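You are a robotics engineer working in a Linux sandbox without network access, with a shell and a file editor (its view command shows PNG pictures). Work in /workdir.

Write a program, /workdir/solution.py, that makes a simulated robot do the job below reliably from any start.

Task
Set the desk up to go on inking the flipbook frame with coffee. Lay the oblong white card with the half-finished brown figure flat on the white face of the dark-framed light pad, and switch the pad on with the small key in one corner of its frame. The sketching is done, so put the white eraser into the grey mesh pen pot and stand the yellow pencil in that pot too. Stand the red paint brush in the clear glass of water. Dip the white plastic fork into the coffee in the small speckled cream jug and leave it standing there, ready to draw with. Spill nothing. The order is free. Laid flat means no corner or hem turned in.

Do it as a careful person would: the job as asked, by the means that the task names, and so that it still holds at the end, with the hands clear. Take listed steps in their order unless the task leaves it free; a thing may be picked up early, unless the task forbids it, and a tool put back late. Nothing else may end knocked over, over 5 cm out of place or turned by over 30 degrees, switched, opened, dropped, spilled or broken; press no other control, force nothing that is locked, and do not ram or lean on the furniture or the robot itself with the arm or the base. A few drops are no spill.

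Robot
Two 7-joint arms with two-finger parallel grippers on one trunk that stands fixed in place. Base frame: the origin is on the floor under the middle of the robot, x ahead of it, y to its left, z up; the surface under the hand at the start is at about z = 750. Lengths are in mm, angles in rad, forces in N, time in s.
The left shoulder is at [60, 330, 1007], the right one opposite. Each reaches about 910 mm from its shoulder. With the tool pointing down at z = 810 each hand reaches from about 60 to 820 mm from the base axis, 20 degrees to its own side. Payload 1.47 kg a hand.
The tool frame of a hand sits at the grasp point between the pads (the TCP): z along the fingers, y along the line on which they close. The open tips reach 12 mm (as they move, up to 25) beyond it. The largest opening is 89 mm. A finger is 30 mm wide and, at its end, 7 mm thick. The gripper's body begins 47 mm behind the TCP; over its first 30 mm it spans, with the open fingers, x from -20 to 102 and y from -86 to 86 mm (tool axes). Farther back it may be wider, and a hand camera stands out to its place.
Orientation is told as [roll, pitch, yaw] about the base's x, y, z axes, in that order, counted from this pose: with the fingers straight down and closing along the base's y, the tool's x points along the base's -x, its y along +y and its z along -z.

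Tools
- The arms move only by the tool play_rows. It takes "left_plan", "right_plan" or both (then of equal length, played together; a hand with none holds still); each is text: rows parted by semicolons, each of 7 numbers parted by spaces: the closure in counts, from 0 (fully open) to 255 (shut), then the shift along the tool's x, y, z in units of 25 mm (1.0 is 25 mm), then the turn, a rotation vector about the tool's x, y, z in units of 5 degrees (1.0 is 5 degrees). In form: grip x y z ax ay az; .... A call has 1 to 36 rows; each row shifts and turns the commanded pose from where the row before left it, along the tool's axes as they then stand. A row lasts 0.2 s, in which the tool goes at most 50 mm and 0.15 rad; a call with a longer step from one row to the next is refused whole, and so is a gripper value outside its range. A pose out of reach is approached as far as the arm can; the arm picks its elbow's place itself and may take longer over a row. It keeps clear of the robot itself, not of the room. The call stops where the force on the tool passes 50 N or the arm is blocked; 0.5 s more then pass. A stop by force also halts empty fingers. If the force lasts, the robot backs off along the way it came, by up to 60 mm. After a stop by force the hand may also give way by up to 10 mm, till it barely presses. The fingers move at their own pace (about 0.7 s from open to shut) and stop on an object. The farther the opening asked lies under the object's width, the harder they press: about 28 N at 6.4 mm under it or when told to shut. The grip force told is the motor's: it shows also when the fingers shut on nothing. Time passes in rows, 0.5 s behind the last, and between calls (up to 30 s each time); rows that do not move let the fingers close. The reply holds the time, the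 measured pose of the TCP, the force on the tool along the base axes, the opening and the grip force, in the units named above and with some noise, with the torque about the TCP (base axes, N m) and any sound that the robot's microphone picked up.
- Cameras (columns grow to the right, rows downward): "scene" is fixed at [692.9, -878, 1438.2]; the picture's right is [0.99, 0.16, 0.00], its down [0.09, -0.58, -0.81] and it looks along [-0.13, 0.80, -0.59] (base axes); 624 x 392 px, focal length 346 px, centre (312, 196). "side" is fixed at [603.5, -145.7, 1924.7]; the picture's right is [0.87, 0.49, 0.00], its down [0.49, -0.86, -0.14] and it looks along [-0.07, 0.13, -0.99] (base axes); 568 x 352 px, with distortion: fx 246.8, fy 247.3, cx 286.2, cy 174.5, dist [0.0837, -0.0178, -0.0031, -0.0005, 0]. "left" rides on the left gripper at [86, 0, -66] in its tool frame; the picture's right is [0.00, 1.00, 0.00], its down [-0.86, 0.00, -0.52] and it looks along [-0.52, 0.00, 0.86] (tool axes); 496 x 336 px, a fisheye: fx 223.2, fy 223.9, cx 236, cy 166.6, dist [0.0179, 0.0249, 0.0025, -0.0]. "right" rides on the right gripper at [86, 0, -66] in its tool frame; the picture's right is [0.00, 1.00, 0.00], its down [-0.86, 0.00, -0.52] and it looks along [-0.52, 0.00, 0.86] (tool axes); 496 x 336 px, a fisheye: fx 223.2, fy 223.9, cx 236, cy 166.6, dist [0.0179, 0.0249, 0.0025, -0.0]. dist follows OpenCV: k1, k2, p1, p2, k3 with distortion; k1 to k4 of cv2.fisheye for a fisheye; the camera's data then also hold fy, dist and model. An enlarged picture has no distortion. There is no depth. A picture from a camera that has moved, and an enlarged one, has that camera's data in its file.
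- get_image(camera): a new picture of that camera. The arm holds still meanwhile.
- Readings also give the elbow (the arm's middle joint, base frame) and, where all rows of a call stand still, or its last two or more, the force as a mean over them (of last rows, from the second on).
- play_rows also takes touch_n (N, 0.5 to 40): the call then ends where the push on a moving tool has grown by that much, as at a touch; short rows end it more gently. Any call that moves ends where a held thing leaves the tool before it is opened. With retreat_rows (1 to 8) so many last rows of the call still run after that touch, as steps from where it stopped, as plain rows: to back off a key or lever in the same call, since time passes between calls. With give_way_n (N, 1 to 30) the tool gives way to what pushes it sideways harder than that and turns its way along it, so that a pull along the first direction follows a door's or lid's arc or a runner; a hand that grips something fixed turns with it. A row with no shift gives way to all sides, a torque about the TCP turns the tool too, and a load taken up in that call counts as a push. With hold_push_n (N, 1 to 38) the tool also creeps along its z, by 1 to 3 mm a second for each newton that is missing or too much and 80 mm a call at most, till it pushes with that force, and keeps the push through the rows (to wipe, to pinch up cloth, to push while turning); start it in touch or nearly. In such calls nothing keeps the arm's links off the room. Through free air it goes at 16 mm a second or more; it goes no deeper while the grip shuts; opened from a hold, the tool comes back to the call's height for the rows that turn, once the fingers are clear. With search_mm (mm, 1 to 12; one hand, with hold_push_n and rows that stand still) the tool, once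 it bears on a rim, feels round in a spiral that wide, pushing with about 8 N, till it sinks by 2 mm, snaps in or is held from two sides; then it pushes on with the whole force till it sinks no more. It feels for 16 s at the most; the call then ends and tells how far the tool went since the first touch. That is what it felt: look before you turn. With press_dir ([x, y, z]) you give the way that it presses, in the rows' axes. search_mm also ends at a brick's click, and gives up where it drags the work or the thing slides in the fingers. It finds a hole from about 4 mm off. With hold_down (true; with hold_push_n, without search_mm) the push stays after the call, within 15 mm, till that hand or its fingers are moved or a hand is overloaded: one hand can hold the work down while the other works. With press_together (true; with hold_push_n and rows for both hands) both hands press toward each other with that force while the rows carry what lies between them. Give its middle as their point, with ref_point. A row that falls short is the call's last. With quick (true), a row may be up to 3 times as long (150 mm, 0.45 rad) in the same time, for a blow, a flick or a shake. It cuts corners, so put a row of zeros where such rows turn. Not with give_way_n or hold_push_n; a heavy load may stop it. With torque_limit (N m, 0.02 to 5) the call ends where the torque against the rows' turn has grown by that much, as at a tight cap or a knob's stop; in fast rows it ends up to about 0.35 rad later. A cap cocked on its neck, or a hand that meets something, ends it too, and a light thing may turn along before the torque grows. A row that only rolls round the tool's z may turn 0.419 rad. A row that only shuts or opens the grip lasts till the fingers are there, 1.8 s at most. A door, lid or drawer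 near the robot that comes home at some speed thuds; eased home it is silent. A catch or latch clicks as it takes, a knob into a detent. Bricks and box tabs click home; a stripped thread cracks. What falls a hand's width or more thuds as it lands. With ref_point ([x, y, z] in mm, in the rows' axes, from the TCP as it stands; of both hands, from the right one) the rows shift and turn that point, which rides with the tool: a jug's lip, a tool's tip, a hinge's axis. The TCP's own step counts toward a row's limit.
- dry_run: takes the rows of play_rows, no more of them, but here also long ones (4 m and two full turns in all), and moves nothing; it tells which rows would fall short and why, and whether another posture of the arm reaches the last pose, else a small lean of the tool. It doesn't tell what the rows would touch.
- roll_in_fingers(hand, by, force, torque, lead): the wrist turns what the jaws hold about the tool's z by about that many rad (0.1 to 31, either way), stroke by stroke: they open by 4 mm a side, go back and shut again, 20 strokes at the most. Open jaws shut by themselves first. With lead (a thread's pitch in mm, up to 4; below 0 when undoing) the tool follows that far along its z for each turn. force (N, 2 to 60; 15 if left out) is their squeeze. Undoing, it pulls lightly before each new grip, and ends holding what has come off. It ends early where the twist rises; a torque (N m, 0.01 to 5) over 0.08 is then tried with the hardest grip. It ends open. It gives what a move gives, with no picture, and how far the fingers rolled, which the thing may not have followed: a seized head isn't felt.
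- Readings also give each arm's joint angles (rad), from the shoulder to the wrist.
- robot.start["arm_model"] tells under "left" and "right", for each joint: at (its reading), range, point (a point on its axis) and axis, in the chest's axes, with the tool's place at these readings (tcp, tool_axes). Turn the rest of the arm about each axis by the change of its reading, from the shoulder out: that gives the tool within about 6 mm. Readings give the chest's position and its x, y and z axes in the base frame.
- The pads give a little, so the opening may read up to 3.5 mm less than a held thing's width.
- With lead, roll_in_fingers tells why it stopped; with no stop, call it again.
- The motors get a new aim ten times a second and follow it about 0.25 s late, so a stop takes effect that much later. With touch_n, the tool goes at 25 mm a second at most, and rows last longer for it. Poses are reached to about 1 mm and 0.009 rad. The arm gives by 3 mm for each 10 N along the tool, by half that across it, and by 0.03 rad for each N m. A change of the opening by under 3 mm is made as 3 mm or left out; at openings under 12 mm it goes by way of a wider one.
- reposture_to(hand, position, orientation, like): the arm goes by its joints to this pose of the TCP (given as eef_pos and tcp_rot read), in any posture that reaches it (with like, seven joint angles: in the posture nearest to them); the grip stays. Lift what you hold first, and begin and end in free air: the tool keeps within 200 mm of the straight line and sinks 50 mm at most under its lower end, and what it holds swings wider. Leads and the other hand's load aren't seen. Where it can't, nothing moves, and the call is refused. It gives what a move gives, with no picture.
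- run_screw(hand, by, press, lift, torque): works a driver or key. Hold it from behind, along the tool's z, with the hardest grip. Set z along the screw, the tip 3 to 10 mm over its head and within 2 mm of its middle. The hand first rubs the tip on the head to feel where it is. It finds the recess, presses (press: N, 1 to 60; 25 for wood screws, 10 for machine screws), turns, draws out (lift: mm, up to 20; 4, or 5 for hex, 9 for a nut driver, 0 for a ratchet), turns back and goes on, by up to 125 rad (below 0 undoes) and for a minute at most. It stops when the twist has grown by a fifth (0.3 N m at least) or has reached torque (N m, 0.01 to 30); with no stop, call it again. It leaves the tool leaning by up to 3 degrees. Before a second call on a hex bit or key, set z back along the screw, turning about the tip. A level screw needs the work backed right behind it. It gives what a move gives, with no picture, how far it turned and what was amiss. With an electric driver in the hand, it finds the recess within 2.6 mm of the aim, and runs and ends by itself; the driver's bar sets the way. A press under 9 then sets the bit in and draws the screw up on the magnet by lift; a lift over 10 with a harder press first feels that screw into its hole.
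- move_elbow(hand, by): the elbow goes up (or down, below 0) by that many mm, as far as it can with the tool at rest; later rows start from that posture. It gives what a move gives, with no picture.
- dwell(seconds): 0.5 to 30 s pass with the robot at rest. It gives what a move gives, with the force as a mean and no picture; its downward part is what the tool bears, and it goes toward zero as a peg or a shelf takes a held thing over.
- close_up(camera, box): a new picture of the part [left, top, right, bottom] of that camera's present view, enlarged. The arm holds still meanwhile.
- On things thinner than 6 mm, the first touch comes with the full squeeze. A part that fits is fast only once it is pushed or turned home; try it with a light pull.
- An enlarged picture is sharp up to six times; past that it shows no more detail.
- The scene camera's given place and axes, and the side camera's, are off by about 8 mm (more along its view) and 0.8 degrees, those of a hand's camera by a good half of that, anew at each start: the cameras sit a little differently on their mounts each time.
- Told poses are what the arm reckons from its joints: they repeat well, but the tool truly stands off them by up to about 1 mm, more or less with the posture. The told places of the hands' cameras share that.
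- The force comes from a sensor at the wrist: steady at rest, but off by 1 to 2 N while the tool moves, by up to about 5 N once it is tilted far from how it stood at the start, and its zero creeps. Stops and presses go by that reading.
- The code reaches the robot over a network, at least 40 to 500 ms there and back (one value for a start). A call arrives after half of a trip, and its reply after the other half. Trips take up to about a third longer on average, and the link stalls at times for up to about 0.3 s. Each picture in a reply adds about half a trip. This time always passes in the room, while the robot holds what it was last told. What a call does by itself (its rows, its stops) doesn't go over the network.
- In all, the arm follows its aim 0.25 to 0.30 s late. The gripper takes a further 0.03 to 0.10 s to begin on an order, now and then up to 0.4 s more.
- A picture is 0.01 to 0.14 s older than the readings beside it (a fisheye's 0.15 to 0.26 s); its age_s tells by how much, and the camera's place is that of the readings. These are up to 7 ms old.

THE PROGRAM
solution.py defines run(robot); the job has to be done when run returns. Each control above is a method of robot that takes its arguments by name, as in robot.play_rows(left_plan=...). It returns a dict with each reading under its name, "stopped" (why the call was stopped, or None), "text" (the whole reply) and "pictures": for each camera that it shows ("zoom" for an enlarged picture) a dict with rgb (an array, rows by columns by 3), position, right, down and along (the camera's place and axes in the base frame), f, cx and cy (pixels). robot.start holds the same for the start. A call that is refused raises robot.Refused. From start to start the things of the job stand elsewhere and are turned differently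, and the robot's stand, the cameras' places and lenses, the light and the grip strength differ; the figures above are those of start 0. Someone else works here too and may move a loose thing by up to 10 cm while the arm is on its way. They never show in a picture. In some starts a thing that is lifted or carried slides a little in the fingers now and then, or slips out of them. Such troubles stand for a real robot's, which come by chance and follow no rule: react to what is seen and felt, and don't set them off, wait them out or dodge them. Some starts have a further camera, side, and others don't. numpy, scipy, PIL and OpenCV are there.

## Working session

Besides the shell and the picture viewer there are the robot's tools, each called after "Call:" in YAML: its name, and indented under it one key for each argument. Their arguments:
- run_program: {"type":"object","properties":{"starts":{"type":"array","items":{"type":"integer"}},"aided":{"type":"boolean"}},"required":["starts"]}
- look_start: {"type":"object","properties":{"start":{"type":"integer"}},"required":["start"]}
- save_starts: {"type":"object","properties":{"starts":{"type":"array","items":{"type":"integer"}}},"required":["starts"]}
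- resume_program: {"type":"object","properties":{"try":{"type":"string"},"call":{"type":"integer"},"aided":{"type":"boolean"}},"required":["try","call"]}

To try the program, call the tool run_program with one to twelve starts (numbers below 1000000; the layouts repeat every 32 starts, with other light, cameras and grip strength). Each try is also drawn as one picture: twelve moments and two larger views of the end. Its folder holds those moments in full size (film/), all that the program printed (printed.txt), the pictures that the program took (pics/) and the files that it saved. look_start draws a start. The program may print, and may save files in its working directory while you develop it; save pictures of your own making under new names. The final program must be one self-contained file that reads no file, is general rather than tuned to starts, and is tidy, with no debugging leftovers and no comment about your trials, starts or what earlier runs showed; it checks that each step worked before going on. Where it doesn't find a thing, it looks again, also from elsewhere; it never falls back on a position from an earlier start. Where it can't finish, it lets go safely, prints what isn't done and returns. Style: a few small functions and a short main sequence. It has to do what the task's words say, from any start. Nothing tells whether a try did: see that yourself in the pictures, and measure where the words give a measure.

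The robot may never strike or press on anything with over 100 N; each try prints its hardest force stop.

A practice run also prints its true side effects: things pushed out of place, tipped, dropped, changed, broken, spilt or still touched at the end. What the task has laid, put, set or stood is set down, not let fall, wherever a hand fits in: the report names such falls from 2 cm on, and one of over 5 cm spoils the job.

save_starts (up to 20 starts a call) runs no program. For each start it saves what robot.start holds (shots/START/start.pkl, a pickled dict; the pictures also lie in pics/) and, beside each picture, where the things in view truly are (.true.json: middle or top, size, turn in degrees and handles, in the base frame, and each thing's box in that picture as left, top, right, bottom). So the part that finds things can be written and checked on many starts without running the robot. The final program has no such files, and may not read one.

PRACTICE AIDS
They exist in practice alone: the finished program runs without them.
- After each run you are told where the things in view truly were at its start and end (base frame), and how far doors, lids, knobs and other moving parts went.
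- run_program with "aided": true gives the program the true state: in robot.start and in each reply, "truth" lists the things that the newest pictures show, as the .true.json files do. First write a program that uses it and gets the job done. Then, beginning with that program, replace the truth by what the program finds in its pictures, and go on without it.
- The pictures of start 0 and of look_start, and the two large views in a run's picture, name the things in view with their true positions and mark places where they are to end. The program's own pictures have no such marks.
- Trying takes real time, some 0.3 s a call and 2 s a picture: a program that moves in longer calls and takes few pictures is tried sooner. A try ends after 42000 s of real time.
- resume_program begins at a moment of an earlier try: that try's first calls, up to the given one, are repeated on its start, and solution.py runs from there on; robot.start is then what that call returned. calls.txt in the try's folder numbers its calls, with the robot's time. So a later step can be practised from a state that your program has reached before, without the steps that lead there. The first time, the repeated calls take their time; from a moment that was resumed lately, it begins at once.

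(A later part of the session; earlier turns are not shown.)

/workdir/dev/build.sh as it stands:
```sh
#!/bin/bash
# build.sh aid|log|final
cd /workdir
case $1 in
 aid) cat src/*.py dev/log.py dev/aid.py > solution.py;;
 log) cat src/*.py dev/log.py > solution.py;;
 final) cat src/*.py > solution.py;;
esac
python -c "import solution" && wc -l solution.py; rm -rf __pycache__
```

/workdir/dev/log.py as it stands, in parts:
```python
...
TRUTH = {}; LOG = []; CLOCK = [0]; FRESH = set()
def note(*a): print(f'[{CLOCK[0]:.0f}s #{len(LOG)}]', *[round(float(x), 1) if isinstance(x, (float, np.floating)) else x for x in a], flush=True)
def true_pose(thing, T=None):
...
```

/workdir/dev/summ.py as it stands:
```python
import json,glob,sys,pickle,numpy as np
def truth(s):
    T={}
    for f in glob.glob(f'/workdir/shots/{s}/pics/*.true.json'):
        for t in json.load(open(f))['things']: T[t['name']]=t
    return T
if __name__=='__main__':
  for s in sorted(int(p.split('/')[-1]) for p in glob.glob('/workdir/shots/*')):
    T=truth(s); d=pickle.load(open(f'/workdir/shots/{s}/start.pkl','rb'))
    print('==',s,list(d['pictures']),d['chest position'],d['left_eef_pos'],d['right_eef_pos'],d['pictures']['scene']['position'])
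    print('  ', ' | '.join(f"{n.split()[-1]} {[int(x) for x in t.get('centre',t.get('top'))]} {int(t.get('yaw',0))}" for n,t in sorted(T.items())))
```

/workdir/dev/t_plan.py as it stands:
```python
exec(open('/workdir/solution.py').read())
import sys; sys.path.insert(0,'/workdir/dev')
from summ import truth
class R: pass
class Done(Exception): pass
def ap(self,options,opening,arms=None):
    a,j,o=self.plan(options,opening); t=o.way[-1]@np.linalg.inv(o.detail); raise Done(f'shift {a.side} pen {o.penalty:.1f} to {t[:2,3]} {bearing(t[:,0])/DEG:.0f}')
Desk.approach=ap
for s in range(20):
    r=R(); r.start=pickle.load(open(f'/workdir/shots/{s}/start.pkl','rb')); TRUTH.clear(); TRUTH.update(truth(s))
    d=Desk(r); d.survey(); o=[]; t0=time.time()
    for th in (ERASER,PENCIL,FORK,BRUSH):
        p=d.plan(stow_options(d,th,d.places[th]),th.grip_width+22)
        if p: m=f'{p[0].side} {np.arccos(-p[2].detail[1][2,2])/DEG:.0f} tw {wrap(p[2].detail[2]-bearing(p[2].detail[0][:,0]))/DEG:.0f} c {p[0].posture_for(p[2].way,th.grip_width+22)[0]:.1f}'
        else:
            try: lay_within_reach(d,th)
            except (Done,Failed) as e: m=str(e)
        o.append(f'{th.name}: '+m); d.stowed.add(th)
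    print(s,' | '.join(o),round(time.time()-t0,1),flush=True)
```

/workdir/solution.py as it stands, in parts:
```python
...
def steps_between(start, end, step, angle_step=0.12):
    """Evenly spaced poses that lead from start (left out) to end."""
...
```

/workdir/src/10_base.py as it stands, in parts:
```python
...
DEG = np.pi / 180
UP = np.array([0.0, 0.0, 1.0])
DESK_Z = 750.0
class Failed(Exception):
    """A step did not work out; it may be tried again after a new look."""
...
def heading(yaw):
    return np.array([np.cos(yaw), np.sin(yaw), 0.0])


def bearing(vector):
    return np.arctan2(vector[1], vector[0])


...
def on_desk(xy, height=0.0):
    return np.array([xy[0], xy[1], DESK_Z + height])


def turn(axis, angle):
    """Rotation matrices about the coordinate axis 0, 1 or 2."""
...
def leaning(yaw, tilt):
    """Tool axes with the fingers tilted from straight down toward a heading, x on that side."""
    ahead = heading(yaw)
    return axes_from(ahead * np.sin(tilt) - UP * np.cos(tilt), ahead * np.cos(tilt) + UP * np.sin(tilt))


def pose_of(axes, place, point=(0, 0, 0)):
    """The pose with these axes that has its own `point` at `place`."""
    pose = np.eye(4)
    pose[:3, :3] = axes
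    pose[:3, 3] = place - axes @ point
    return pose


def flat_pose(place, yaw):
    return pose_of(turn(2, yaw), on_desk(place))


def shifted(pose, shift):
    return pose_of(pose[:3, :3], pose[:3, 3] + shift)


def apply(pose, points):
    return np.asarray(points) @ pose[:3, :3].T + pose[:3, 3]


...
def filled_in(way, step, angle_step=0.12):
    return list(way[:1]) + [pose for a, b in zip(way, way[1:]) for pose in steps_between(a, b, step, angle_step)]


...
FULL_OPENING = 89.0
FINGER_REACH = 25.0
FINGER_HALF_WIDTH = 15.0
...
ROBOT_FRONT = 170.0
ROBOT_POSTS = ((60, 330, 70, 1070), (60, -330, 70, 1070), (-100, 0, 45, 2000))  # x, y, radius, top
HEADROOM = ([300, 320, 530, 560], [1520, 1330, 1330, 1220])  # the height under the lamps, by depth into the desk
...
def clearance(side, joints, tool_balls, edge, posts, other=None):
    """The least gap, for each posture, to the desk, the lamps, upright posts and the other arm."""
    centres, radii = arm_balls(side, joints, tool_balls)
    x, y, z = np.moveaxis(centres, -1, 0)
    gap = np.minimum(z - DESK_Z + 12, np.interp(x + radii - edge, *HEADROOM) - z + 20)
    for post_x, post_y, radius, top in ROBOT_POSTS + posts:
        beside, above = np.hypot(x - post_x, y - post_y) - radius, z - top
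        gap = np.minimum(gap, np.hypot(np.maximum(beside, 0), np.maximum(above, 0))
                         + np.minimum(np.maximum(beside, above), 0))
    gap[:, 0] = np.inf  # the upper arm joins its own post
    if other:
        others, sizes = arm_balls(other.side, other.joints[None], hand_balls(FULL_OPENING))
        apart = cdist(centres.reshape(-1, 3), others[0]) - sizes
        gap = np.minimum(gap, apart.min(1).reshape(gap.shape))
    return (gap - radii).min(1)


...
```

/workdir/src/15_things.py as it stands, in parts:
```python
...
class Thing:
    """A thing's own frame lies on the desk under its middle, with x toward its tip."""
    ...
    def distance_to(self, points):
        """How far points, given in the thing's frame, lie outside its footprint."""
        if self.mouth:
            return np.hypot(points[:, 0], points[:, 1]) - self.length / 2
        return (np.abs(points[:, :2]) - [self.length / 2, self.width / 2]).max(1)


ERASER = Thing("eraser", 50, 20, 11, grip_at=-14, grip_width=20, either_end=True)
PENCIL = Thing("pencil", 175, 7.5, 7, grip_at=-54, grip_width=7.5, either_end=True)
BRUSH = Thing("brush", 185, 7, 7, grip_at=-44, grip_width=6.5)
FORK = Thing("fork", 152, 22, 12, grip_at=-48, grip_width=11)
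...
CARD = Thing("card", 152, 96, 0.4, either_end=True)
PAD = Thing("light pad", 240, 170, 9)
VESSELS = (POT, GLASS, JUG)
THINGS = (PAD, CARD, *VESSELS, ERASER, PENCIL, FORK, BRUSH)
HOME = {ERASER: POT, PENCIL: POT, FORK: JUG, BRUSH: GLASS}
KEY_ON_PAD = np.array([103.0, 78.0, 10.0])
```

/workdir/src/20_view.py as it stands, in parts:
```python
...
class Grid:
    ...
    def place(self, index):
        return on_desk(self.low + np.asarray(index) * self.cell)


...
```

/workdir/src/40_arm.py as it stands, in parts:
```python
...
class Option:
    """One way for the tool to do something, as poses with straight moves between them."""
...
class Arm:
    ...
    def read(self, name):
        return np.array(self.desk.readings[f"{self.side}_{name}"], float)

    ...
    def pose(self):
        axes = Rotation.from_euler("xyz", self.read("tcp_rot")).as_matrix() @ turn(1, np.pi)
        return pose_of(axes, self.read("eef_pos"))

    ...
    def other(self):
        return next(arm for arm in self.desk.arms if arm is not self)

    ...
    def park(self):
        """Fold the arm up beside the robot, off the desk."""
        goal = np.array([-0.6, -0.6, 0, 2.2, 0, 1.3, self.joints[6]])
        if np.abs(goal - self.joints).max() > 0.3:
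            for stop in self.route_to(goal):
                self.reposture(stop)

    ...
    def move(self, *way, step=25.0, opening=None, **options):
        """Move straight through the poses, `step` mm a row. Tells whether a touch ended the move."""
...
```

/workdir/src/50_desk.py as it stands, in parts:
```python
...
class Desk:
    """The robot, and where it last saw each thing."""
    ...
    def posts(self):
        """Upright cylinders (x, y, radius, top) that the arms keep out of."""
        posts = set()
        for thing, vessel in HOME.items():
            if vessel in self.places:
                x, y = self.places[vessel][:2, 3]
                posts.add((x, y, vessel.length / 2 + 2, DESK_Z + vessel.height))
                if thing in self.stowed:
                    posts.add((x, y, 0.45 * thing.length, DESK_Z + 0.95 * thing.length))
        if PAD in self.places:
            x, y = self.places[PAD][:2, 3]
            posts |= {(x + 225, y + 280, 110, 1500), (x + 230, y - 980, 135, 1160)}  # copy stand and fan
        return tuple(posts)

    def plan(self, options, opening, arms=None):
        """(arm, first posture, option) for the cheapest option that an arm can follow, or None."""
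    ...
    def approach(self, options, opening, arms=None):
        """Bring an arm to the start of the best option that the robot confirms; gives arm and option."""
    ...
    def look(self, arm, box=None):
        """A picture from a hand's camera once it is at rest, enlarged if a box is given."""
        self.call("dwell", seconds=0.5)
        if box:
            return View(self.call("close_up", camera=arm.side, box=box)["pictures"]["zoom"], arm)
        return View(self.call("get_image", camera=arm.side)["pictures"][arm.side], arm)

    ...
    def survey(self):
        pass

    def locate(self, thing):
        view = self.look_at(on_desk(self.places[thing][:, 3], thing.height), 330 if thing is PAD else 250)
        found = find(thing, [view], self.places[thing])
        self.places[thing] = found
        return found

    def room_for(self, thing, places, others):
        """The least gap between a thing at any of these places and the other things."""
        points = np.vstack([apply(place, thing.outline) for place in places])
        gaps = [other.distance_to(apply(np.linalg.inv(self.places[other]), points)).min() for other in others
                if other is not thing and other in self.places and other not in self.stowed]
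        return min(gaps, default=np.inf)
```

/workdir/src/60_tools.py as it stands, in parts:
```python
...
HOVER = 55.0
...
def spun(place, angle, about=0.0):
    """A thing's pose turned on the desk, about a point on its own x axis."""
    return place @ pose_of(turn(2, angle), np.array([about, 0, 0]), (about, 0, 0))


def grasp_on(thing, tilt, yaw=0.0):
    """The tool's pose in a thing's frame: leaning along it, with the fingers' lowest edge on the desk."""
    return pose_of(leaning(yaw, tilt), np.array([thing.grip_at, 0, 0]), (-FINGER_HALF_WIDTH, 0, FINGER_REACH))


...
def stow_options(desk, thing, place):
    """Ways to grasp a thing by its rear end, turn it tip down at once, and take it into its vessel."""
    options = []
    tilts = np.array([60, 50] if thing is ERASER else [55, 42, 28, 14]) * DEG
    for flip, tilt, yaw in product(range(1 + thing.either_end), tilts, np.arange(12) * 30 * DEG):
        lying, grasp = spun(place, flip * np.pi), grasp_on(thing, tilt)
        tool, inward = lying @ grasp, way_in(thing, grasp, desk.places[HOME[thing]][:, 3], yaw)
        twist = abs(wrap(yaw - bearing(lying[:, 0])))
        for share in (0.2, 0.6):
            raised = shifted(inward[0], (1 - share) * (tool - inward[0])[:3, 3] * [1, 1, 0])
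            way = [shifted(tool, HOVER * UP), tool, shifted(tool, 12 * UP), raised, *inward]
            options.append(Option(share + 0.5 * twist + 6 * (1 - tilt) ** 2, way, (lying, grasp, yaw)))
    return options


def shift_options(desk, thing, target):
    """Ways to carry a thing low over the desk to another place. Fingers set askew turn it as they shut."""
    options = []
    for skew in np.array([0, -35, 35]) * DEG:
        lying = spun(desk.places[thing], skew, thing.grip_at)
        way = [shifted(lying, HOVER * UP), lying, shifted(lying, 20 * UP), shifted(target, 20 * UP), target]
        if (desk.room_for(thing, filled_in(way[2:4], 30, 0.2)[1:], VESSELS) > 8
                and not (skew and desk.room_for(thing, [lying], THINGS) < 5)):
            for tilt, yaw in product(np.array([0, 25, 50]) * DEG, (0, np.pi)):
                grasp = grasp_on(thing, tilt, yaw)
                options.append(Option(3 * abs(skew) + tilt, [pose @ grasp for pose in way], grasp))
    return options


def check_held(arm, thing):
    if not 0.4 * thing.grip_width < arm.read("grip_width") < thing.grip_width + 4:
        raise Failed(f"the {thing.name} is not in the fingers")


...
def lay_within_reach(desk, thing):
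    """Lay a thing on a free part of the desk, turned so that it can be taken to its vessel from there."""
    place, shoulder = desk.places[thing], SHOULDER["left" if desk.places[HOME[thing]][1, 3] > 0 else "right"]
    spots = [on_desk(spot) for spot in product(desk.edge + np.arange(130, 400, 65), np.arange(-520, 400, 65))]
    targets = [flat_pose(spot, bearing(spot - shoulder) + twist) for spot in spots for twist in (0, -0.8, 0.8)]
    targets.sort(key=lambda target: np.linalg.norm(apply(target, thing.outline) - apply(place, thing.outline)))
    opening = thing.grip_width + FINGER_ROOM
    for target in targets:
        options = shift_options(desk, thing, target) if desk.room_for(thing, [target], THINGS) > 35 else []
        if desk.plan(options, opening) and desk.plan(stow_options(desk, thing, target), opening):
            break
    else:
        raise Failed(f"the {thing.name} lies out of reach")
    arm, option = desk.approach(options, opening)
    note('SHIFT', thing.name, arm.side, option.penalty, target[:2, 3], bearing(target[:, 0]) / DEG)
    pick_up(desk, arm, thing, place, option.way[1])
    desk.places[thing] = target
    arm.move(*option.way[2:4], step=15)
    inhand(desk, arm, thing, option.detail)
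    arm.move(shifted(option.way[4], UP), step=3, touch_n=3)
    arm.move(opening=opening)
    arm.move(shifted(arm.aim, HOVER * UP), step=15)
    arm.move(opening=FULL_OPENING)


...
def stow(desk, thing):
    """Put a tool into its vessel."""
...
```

```bash
cd /workdir; cat > src/70_card.py <<'E'
# ---------------------------------------------------------------- the card and the light pad

OVERHANG = 30.0
SLIDE_OPENING = 61.0
PINCH_TILT = 51 * DEG
PINCH_HEIGHT = 25.5  # the robot lets the TCP no lower above its own stand


def edgewise(yaw, tilt, flip):
    """Tool axes leaning toward a heading with one finger above the other."""
    return leaning(yaw, tilt) @ turn(2, flip * np.pi / 2)


def slide_options(route, height, penalty=0.0):
    """Ways to press two fingertips on the card and lead it through some places."""
    options = []
    for tilt, flip, offset in product(np.array([6, 18, 32]) * DEG, (1, -1), (0, -30, 30)):
        away = np.sign(route[-1][0, 1])
        axes = leaning(away * np.pi / 2, tilt) @ np.diag([flip, flip, 1])
        fingers = pose_of(axes, np.array([offset, 8 * away, height]), (-flip * FINGER_HALF_WIDTH, 0, 21.5))
        way = [place @ fingers for place in route]
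        way = [shifted(way[0], HOVER * UP), *way, shifted(way[-1], HOVER * UP)]
        options.append(Option(penalty + 2 * tilt + abs(offset) / 30, way))
    return options


def slide_card(desk, options):
    arm, option = desk.approach(options, SLIDE_OPENING)
    _, first, *rest, clear = option.way
    arm.move(shifted(first, 8 * UP), opening=SLIDE_OPENING, step=12)
    arm.move(shifted(first, -5 * UP), step=1.5, touch_n=2)
    arm.move(*rest, step=10, hold_push_n=4.5, press_dir=(-first[2, :3]).tolist())
    arm.move(clear, step=12)
    arm.move(opening=FULL_OPENING)
    desk.places[CARD] = rest[-1] @ np.linalg.inv(first) @ desk.places[CARD]


def pinch_opening(desk):
    """The wider the fingers, the deeper the lower one gets under the card; the robot's stand limits that."""
    return 40.0 if desk.edge < ROBOT_FRONT + 40 else 48.0


def carry_options(desk, card):
    """Ways to pinch the card where it overhangs the desk, take it to the pad, lay it down and draw back."""
    options = []
    centre = on_desk(desk.places[PAD][:, 3], PAD.height)
    inward = card[:3, 1] * np.sign(card[0, 1])
    half = pinch_opening(desk) / 2
    to_edge = (PINCH_HEIGHT - half * np.sin(PINCH_TILT)) / np.cos(PINCH_TILT)
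    for flip, twist in product((1, -1), np.array([0, 20, -20, 40, -40, 60, -60, 80, -80]) * DEG):
        pinch = pose_of(edgewise(bearing(inward), PINCH_TILT, flip), card[:3, 3] - inward * CARD.width / 2,
                        (0, flip * half, to_edge))
        yaw = bearing(desk.places[PAD][:, 1]) + twist
        axes, far_edge = edgewise(yaw, PINCH_TILT, flip), centre + (CARD.width / 2 - 6) * heading(yaw)
        landed = pose_of(axes, far_edge + 3 * UP, (0, 0, to_edge + CARD.width))
        laid = pose_of(axes, far_edge - 82 * heading(yaw) + 11 * UP, (0, 0, FINGER_REACH))
        path = filled_in([card, flat_pose(centre, bearing(card[:, 0]) + yaw - bearing(inward))], 30)
        for rise in (20, 170) if desk.room_for(CARD, path, VESSELS) > 15 else (170,):
            over = shifted(landed, rise * UP)
            before = shifted(pinch, -22 * inward)
            way = [shifted(before, 70 * UP), before, pinch, shifted(pinch, (over - pinch)[2, 3] * UP + 30 * inward),
                   over, landed, laid, shifted(laid, -32 * heading(yaw) + 3 * UP)]
            options.append(Option(1.5 * abs(twist) + rise / 200, way, flip))
    return options


def routes_to_edge(desk):
    """Ways to slide the card past everything else until it overhangs the desk's front edge."""
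    card, options = desk.places[CARD], []
    x, y = card[:2, 3]
    yaw = np.sign(card[1, 0]) * np.pi / 2
    room = min(desk.room_for(CARD, [card], THINGS) - 0.5, 12)
    for shift in sorted(np.arange(-400, 401, 25), key=abs):
        end = flat_pose((desk.edge + CARD.width / 2 - OVERHANG, y + shift), yaw)
        for share, aside in ((0.5, shift / 2), *product((0, 0.25, 0.5, 0.8), (shift, 0, shift - 70, shift + 70))):
            route = [card, flat_pose((x + share * (end[0, 3] - x), y + aside), yaw), end]
            path = filled_in(route, 10)
            if desk.room_for(CARD, path[:6], THINGS) >= room and desk.room_for(CARD, path[min(6, len(path) - 1):], THINGS) > 12:
                if desk.plan(carry_options(desk, end), 22):
                    options += slide_options(route, 0, len(path) / 10)
                break
        if desk.plan(options, SLIDE_OPENING):
            return options
    raise Failed("there is no free way to slide the card to the desk's edge")


def carry_card(desk):
    arm, option = desk.approach(carry_options(desk, desk.places[CARD]), 22)
    _, before, pinch, lifted, over, landed, laid, back = option.way
    note('CARRY', arm.side, option.penalty, bearing(laid[:, 2]) / DEG, over[2, 3], arm.joints)
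    desk.look(arm)
    arm.move(shifted(before, 12 * UP), opening=pinch_opening(desk), step=12)
    t = arm.move(before, pinch, step=4, touch_n=3)
    note('at pinch', t, arm.pose[:3, 3] - pinch[:3, 3], arm.read('wrist_force'))
    arm.move(shifted(pinch, 8 * UP), opening=0, step=2)
    arm.move(lifted, step=15)
    note('card width', arm.read('grip_width'))
    desk.look(arm); note('card in hand', apply(np.linalg.inv(arm.pose), TRUTH['half-inked card']['own_corners']).ravel())
    if arm.read("grip_width") < 0.4:
        raise Failed("the card is not in the fingers")
    arm.move(over, landed)
    desk.look(arm); note('card in hand', apply(np.linalg.inv(arm.pose), TRUTH['half-inked card']['own_corners']).ravel())
    arm.move(laid, step=6)
    lift = -7 * option.detail * laid[:3, 1]
    arm.move(shifted(laid, lift), opening=14, step=3)
    arm.move(shifted(back, lift - 5 * UP), step=5)
    arm.move(shifted(back, HOVER * UP), step=15)
    arm.move(opening=FULL_OPENING)
    desk.places[CARD] = desk.places[PAD]


def card_on_pad(desk):
    """How far the card keeps inside the pad's white face, below 0 where it sticks out."""
    corners = apply(np.linalg.inv(desk.places[PAD]) @ desk.places[CARD], CARD.outline)
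    return -FACE.distance_to(corners).max()


def lay_card(desk):
    """Slide the card over the desk's edge, lift it onto the pad there and square it up on the face."""
    for _ in range(8):
        card = desk.locate(CARD)
        note('CARD', card[:2, 3], bearing(card[:, 0]) / DEG, card_on_pad(desk), TRUTH['half-inked card']['top_z'])
        if card_on_pad(desk) > 9:
            return
        if card_on_pad(desk) > -80:
            square = spun(desk.places[PAD], np.pi * (card[:3, 0] @ desk.places[PAD][:3, 0] < 0))
            slide_card(desk, slide_options([card, square], PAD.height))
        elif abs(card[0, 3] - CARD.width / 2 + OVERHANG - desk.edge) < 7 and abs(card[0, 0]) < 0.15:
            carry_card(desk)
        else:
            slide_card(desk, routes_to_edge(desk))
    raise Failed("the card does not come to lie on the pad")


def press_key(desk, force):
    key, options = apply(desk.places[PAD], KEY_ON_PAD), []
    for yaw, tilt, flip in product(np.arange(-90, 91, 30) * DEG, np.array([15, 30, 45]) * DEG, (1, -1)):
        on_key = pose_of(edgewise(yaw, tilt, flip), key, (0, 4 * flip, FINGER_REACH))
        options.append(Option(2 * tilt, [shifted(on_key, 70 * UP), on_key]))
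    arm, option = desk.approach(options, 0)
    above, on_key = option.way
    arm.move(opening=0)
    arm.move(shifted(on_key, 6 * UP), step=15)
    t = arm.move(shifted(on_key, -(5 + 0.35 * force) * UP), step=1, touch_n=force)
    note('key', arm.side, t, arm.pose[2, 3] - on_key[2, 3], arm.read('wrist_force'))
    clicked = 'click' in desk.readings['text']
    arm.move(above, step=15)
    arm.move(opening=FULL_OPENING)
    return clicked


def switch_on(desk):
    """Press the key, each time a little harder, until the face glows."""
    for force in (8, 16, 26, 38):
        desk.locate(PAD)
        if press_key(desk, force):
            desk.locate(PAD)
            return
    raise Failed("the pad does not light up")


E
python - <<'E'
p='/workdir/src/15_things.py';s=open(p).read()
s=s.replace('VESSELS = (','FACE = Thing("face of the pad", 200, 136, 9)\nVESSELS = (')
open(p,'w').write(s)
p='/workdir/src/60_tools.py';s=open(p).read()
a=s.index("def shift_options");b=s.index("def check_held")
s=s[:a]+'''def shift_options(desk, thing, target):
    """Ways to carry a thing low over the desk to another place. Fingers set askew turn it as they shut."""
    options = []
    for skew, grip_at in product(np.array([0, -35, 35]) * DEG, np.array([0.4, 1.2]) * thing.grip_at):
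        lying = spun(desk.places[thing], skew, grip_at)
        way = [shifted(lying, HOVER * UP), lying, shifted(lying, 17 * UP), shifted(target, 17 * UP), target]
        if (desk.room_for(thing, filled_in(way[2:4], 30, 0.2)[1:], VESSELS) > 8
                and not (skew and desk.room_for(thing, [lying], {*THINGS} - {CARD}) < 5)):
            for tilt, yaw in product(np.array([5, 25, 50]) * DEG, (0, np.pi)):
                grasp = grasp_on(grip_at, tilt, yaw)
                options.append(Option(3 * abs(skew) + tilt - grip_at / 100, [pose @ grasp for pose in way], grasp))
    return options


'''+s[b:]
s=s.replace("def grasp_on(thing, tilt, yaw=0.0):","def grasp_on(along, tilt, yaw=0.0):").replace("np.array([thing.grip_at, 0, 0])","np.array([along, 0, 0])").replace("grasp_on(thing, tilt)","grasp_on(thing.grip_at, tilt)")
s=s.replace("6 * (1 - tilt) ** 2","(3 * tilts[0] - 3 * tilt)")
open(p,'w').write(s)
p='/workdir/src/50_desk.py';s=open(p).read()
s=s.replace("0.95 * thing.length","0.92 * thing.length")
open(p,'w').write(s)
E
cat > src/90_main.py <<'E'
def run(robot):
    desk = Desk(robot)
    desk.survey()
    sticks = sorted((PENCIL, FORK, BRUSH), key=lambda t: desk.room_for(t, [desk.places[t]], {*VESSELS} - {HOME[t]}))
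    for thing in (PAD, ERASER, *sticks, CARD):
        for attempt in range(4):
            try:
                switch_on(desk) if thing is PAD else lay_card(desk) if thing is CARD else stow(desk, thing)
                break
            except Failed as failure:
                note('FAILED', thing.name, failure)
                for arm in desk.arms:
                    if arm.opening < 80:
                        note('at', arm.pose[:3, 3], arm.pose[:3, 2], arm.joints)
                        arm.move(opening=30); arm.move(shifted(arm.aim, 50 * UP)); arm.move(opening=89)
                if 'out of reach' in str(failure): break
    for arm in desk.arms:
        arm.park()
E
dev/build.sh aid
python - <<'E'
p='/workdir/dev/t_plan.py';s=open(p).read()
s=s.replace("for th in (ERASER,PENCIL,FORK,BRUSH):","for th in (ERASER,*sorted((PENCIL, FORK, BRUSH), key=lambda t: d.room_for(t, [d.places[t]], {*VESSELS} - {HOME[t]}))):")
s=s.replace("    print(s,","""    try:
        a,j,op=d.plan(routes_to_edge(d),61); end=op.way[-2]@np.linalg.inv(op.way[1])@d.places[CARD]
        b,j,oq=d.plan(carry_options(d,end),22); o.append(f'card {a.side} via {op.way[2][:2,3]} to {end[:2,3]} {b.side} {bearing(oq.way[-1][:,2])/DEG:.0f} z {oq.way[4][2,3]:.0f}')
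    except Failed as e: o.append(str(e))
    print(s,""")
open(p,'w').write(s)
E
timeout 560 python dev/t_plan.py
```

```text
1023 solution.py
0 eraser: left 60 tw 75 c 1.6 | brush: shift right pen 0.3 to [ 720. -455.] -57 | fork: right 28 tw -6 c 0.9 | pencil: left 42 tw -42 c 1.3 | card left via [524.7 -20. ] to [348. -20.] left 0 z 849 3.5
1 eraser: left 60 tw 18 c 0.6 | brush: shift right pen 0.3 to [ 720. -520.] 30 | pencil: right 28 tw -20 c 0.9 | fork: right 28 tw 53 c 2.3 | card left via [524.7 -20. ] to [348. -20.] left 40 z 849 4.5
2 eraser: left 60 tw 39 c 2.1 | brush: right 55 tw 14 c 0.8 | pencil: left 55 tw -1 c 0.9 | fork: shift right pen 2.9 to [ 525. -195.] 62 | card right via [524.8 -70.5] to [348.  -70.5] left -60 z 999 1.7
3 eraser: left 60 tw 21 c 0.8 | brush: shift right pen 0.3 to [ 720. -455.] -57 | fork: shift left pen 0.3 to [460.   0.] -6 | pencil: left 55 tw -16 c 1.3 | card left via [524.7 -20. ] to [348. -20.] left 0 z 849 3.2
4 eraser: left 50 tw 0 c 0.9 | brush: right 55 tw -118 c 0.9 | fork: right 28 tw -91 c 2.6 | pencil: left 55 tw 37 c 0.9 | card left via [563.3 -20. ] to [398. -20.] left 0 z 849 3.6
5 eraser: left 60 tw -10 c 1.3 | brush: shift right pen 0.3 to [ 720. -455.] 35 | pencil: left 55 tw 134 c 1.0 | fork: right 55 tw 17 c 1.5 | card right via [524.8 -70.8] to [348.  -70.8] left 0 z 849 3.3
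6 eraser: left 60 tw 1 c 0.7 | brush: shift right pen 0.3 to [ 720. -455.] 35 | fork: right 14 tw 83 c 1.8 | pencil: left 55 tw 107 c 1.5 | card left via [524.7 -20. ] to [348. -20.] left 0 z 849 2.7
7 eraser: left 50 tw 2 c 0.6 | fork: right 28 tw 156 c 0.9 | brush: right 55 tw 76 c 1.0 | pencil: left 55 tw 9 c 1.1 | card left via [524.7 -20. ] to [348. -20.] left 40 z 849 2.8
8 eraser: left 60 tw -18 c 0.9 | brush: shift right pen 1.0 to [ 720. -455.] 35 | pencil: left 55 tw 85 c 0.9 | fork: right 42 tw 126 c 1.5 | card right via [524.7 -70. ] to [348. -70.] left 0 z 849 2.7
9 eraser: left 60 tw -15 c 1.1 | brush: shift right pen 2.4 to [ 705. -390.] -51 | fork: right 42 tw 123 c 1.0 | pencil: left 55 tw -21 c 1.2 | card left via [569.5 -20.2] to [398.  -20.2] left 0 z 849 2.9
10 eraser: left 50 tw 19 c 0.8 | fork: left 14 tw 119 c 1.6 | brush: right 14 tw 54 c 0.6 | pencil: right 42 tw 31 c 0.8 | card left via [519.6 -70. ] to [348. -70.] left 40 z 849 3.6
11 eraser: left 60 tw -49 c 0.8 | fork: right 28 tw 86 c 1.1 | pencil: left 55 tw 110 c 0.8 | brush: right 55 tw 97 c 0.7 | card right via [574.8 -71.8] to [398.  -71.8] left 0 z 849 1.7
12 eraser: right 50 tw 9 c 0.6 | brush: shift right pen 0.3 to [ 620. -455.] -58 | pencil: left 55 tw 88 c 1.2 | fork: right 55 tw -65 c 2.0 | card left via [424.7 -32.5] to [248. -45.] right 60 z 999 4.1
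13 eraser: right 60 tw -23 c 0.6 | brush: right 14 tw -29 c 0.9 | pencil: right 42 tw 19 c 0.8 | fork: shift left pen 3.3 to [475. 390.] 14 | there is no free way to slide the card to the desk's edge 3.2
14 eraser: left 60 tw 3 c 0.6 | brush: right 55 tw 96 c 1.2 | fork: right 55 tw -11 c 0.9 | pencil: left 55 tw 27 c 0.7 | card right via [374.7  67.5] to [198. 105.] left 60 z 852 1.7
15 eraser: left 60 tw -6 c 0.7 | fork: right 55 tw 41 c 1.1 | brush: shift right pen 3.2 to [ 670. -260.] -39 | pencil: left 55 tw 16 c 1.6 | card left via [474.9 -20.5] to [298.  -20.5] left 40 z 849 2.6
16 eraser: left 60 tw 59 c 0.8 | brush: right 55 tw -72 c 1.0 | pencil: left 55 tw 6 c 1.2 | fork: right 28 tw -126 c 0.8 | card right via [569.6 -20. ] to [398. -20.] left 40 z 849 2.8
17 eraser: left 60 tw 0 c 0.9 | pencil: left 55 tw 25 c 0.9 | brush: right 55 tw 9 c 0.6 | fork: right 28 tw -26 c 1.6 | card left via [524.7 -20. ] to [348. -20.] left 0 z 849 2.3
18 eraser: right 60 tw -6 c 0.6 | fork: right 14 tw 79 c 2.0 | brush: shift right pen 1.0 to [ 720. -390.] 41 | pencil: right 55 tw 55 c 1.1 | card right via [513.3 -57.5] to [348. -45.] left -40 z 999 2.9
19 eraser: left 60 tw 6 c 0.9 | fork: right 55 tw -24 c 1.1 | pencil: left 28 tw -57 c 1.1 | brush: right 42 tw -10 c 1.0 | card left via [474.7 -70. ] to [298. -70.] left 0 z 849 3.8
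```

```bash
cd /workdir; python - <<'E'
p='/workdir/src/10_base.py';s=open(p).read()
s=s.replace("ROBOT_POSTS = ((60, 330, 70, 1070), (60, -330, 70, 1070), (-100, 0, 45, 2000))  # x, y, radius, top","ROBOT_POSTS = ((60, 330, 70, 0, 1070), (60, -330, 70, 0, 1070), (-100, 0, 45, 0, 2000))  # x, y, radius, foot, top")
s=s.replace("for post_x, post_y, radius, top in","for post_x, post_y, radius, foot, top in").replace("- radius, z - top\n","- radius, np.maximum(z - top, foot - z)\n")
open(p,'w').write(s)
p='/workdir/src/50_desk.py';s=open(p).read()
s=s.replace("(x, y, radius, top)","(x, y, radius, foot, top)")
s=s.replace("vessel.length / 2 + 2, DESK_Z + vessel.height))","vessel.length / 2 + 2, 0, DESK_Z + vessel.height))")
s=s.replace("0.45 * thing.length, DESK_Z + 0.92","0.45 * thing.length, DESK_Z + vessel.height + 15, DESK_Z + 0.92")
s=s.replace("110, 1500)","110, 0, 1500)").replace("135, 1160)","135, 0, 1160)")
open(p,'w').write(s)
p='/workdir/src/70_card.py';s=open(p).read()
a=s.index("    options = []\n    for tilt, flip, offset");b=s.index("        way = [place @ fingers")
s=s[:a]+'''    options, away = [], np.sign(route[-1][0, 1])
    for tilt, flip, offset in product(np.array([6, 18, 32, -15, -30]) * DEG, (1, -1), (0, -35, 35)):
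        axes = leaning(away * np.pi / 2, tilt) @ np.diag([flip, flip, 1])
        lowest = (-flip * np.sign(tilt) * FINGER_HALF_WIDTH, 0, 21.5)
        fingers = pose_of(axes, np.array([offset, (8 if tilt > 0 else 30) * away, height]), lowest)
'''+s[b:]
s=s.replace("penalty + 2 * tilt + abs(offset) / 30","penalty + 2 * abs(tilt) + abs(offset) / 35")
a=s.index("def routes_to_edge");b=s.index("def carry_card")
s=s[:a]+'''def free_route(desk, end):
    """Places that lead the card to `end` past everything else, or None. It may begin hard by another thing."""
    card = desk.places[CARD]
    ahead, aside = (end - card)[:2, 3]
    for share, detour in ((0.5, aside / 2), *product((0, 0.25, 0.5, 0.8), (aside, 0, aside - 70, aside + 70))):
        route = [card, flat_pose(card[:2, 3] + (share * ahead, detour), bearing(end[:, 0])), end]
        room = np.array([desk.room_for(CARD, [place], THINGS) for place in filled_in(route, 10)])
        if (room >= np.minimum(room[0] - 1 + 4 * np.maximum(np.arange(len(room)) - 6, 0), 12)).all():
            return route
    return None


def ways_to_edge(desk):
    """Ways to slide the card until it overhangs the desk's front edge, at a place where it can be pinched."""
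    card = desk.places[CARD]
    for aside in sorted(range(-400, 401, 25), key=abs):
        end = flat_pose((desk.edge + CARD.width / 2 - OVERHANG, card[1, 3] + aside), np.sign(card[1, 0]) * np.pi / 2)
        route = free_route(desk, end)
        if route and desk.plan(slide_options(route, 0), SLIDE_OPENING) and desk.plan(carry_options(desk, end), 22):
            return slide_options(route, 0)
    raise Failed("there is no free way to slide the card to the desk's edge")


'''+s[b:]
s=s.replace("routes_to_edge","ways_to_edge").replace("def slide_options(route, height, penalty=0.0):","def slide_options(route, height):").replace("Option(penalty + 2 * abs","Option(2 * abs")
open(p,'w').write(s)
E
sed -i 's/routes_to_edge/ways_to_edge/; s/for s in range(20):/for s in ([int(a) for a in sys.argv[1:]] or range(20)):/' dev/t_plan.py; dev/build.sh aid; python dev/t_plan.py 13 14
```

```text
1026 solution.py
13 eraser: right 60 tw -23 c 0.6 | brush: right 14 tw -29 c 0.9 | pencil: right 42 tw 19 c 0.8 | fork: shift left pen 3.3 to [475. 390.] 14 | there is no free way to slide the card to the desk's edge 5.7
14 eraser: left 60 tw 3 c 0.6 | brush: right 55 tw 96 c 1.2 | fork: right 55 tw -11 c 0.9 | pencil: left 55 tw 27 c 0.7 | card right via [374.7  67.5] to [198. 105.] left 60 z 852 2.0
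```

```bash
cd /workdir; python - <<'E'
p='/workdir/src/50_desk.py';s=open(p).read()
a=s.index("    def room_for")
s=s[:a]+'''    def gaps(self, thing, places, others):
        """For each of some places of a thing, its gap to the nearest of the other things."""
        points = np.array([apply(place, thing.outline) for place in places])
        return np.min([np.full(len(places), np.inf)]
                      + [other.distance_to(apply(np.linalg.inv(self.places[other]), points)).min(1)
                         for other in {*others} & {*self.places} - {thing} - self.stowed], axis=0)


'''
s=s.replace("{*others} & {*self.places} - {thing} - self.stowed","({*others} & {*self.places}) - {thing, *self.stowed}")
open(p,'w').write(s)
p='/workdir/src/15_things.py';s=open(p).read()
s=s.replace("np.hypot(points[:, 0], points[:, 1])","np.hypot(points[..., 0], points[..., 1])").replace("(np.abs(points[:, :2]) - [self.length / 2, self.width / 2]).max(1)","(np.abs(points[..., :2]) - [self.length / 2, self.width / 2]).max(-1)")
open(p,'w').write(s)
p='/workdir/src/60_tools.py';s=open(p).read()
s=s.replace("desk.room_for(thing, filled_in(way[2:4], 30, 0.2)[1:], VESSELS) > 8","desk.gaps(thing, steps_between(lying, target, 30, 0.2), VESSELS).min() > 8")
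s=s.replace("desk.room_for(thing, [lying], {*THINGS} - {CARD}) < 5","desk.gaps(thing, [lying], {*THINGS} - {CARD})[0] < 5")
s=s.replace("desk.room_for(thing, [target], THINGS) > 35","desk.gaps(thing, [target], THINGS)[0] > 35")
open(p,'w').write(s)
p='/workdir/src/70_card.py';s=open(p).read()
a=s.index("    ahead, aside = (end");b=s.index("        if (room >=")
s=s[:a]+'''    ahead, aside = (end - card)[:2, 3]
    detours = sorted(range(-200, 201, 25), key=lambda detour: abs(detour) + abs(detour - aside))
    for detour, shares in ((0, ()), *product(detours, ((0.25, 0.75), (0, 0.5), (0.5, 1), (0, 1)))):
        vias = [flat_pose(card[:2, 3] + (share * ahead, detour), bearing(end[:, 0])) for share in shares]
        route = [card, *vias, end]
        room = desk.gaps(CARD, filled_in(route, 10), THINGS)
'''+s[b:]
s=s.replace("route = free_route(desk, end)","route = desk.gaps(CARD, [end], THINGS)[0] > 12 and free_route(desk, end)")
open(p,'w').write(s)
for p in ('/workdir/src/90_main.py','/workdir/dev/t_plan.py'):
    s=open(p).read()
    s=s.replace("room_for(t, [desk.places[t]], {*VESSELS} - {HOME[t]})","gaps(t, [desk.places[t]], {*VESSELS} - {HOME[t]})[0]").replace("room_for(t, [d.places[t]], {*VESSELS} - {HOME[t]})","gaps(t, [d.places[t]], {*VESSELS} - {HOME[t]})[0]")
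    open(p,'w').write(s)
E
dev/build.sh aid; python dev/t_plan.py 13 14 18; grep -n room_for solution.py
```

```text
1028 solution.py
840:        for rise in (20, 170) if desk.room_for(CARD, path, VESSELS) > 15 else (170,):Traceback (most recent call last):
  File "/workdir/dev/t_plan.py", line 20, in <module>
    a,j,op=d.plan(ways_to_edge(d),61); end=op.way[-2]@np.linalg.inv(op.way[1])@d.places[CARD]
                  ~~~~~~~~~~~~^^^
  File "<string>", line 869, in ways_to_edge
  File "<string>", line 840, in carry_options
AttributeError: 'Desk' object has no attribute 'room_for'
```

```bash
cd /workdir; sed -i 's/desk.room_for(CARD, path, VESSELS) > 15/desk.gaps(CARD, path, VESSELS).min() > 15/' src/70_card.py; dev/build.sh aid; python dev/t_plan.py 13 14 18
python - <<'E'
p='/workdir/dev/log.py';s=open(p).read()
s=s.replace("flush=True)","flush=True, file=open('notes.txt', 'a'))")
open(p,'w').write(s)
E
dev/build.sh aid
```

```text
1028 solution.py
13 eraser: right 60 tw -23 c 0.6 | brush: right 14 tw -29 c 0.9 | pencil: right 42 tw 19 c 0.8 | fork: shift left pen 3.3 to [475. 390.] 14 | card right via [ 631.1 -130. ] to [298.  30.] left -20 z 999 4.4
14 eraser: left 60 tw 3 c 0.6 | brush: right 55 tw 96 c 1.2 | fork: right 55 tw -11 c 0.9 | pencil: left 55 tw 27 c 0.7 | card right via [218.7 105. ] to [198. 105.] left 60 z 852 2.0
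18 eraser: right 60 tw -6 c 0.6 | fork: right 14 tw 79 c 2.0 | brush: shift right pen 1.0 to [ 720. -390.] 41 | pencil: right 55 tw 55 c 1.1 | card right via [357.3 -45. ] to [348. -45.] left -40 z 999 3.2
1028 solution.py
```

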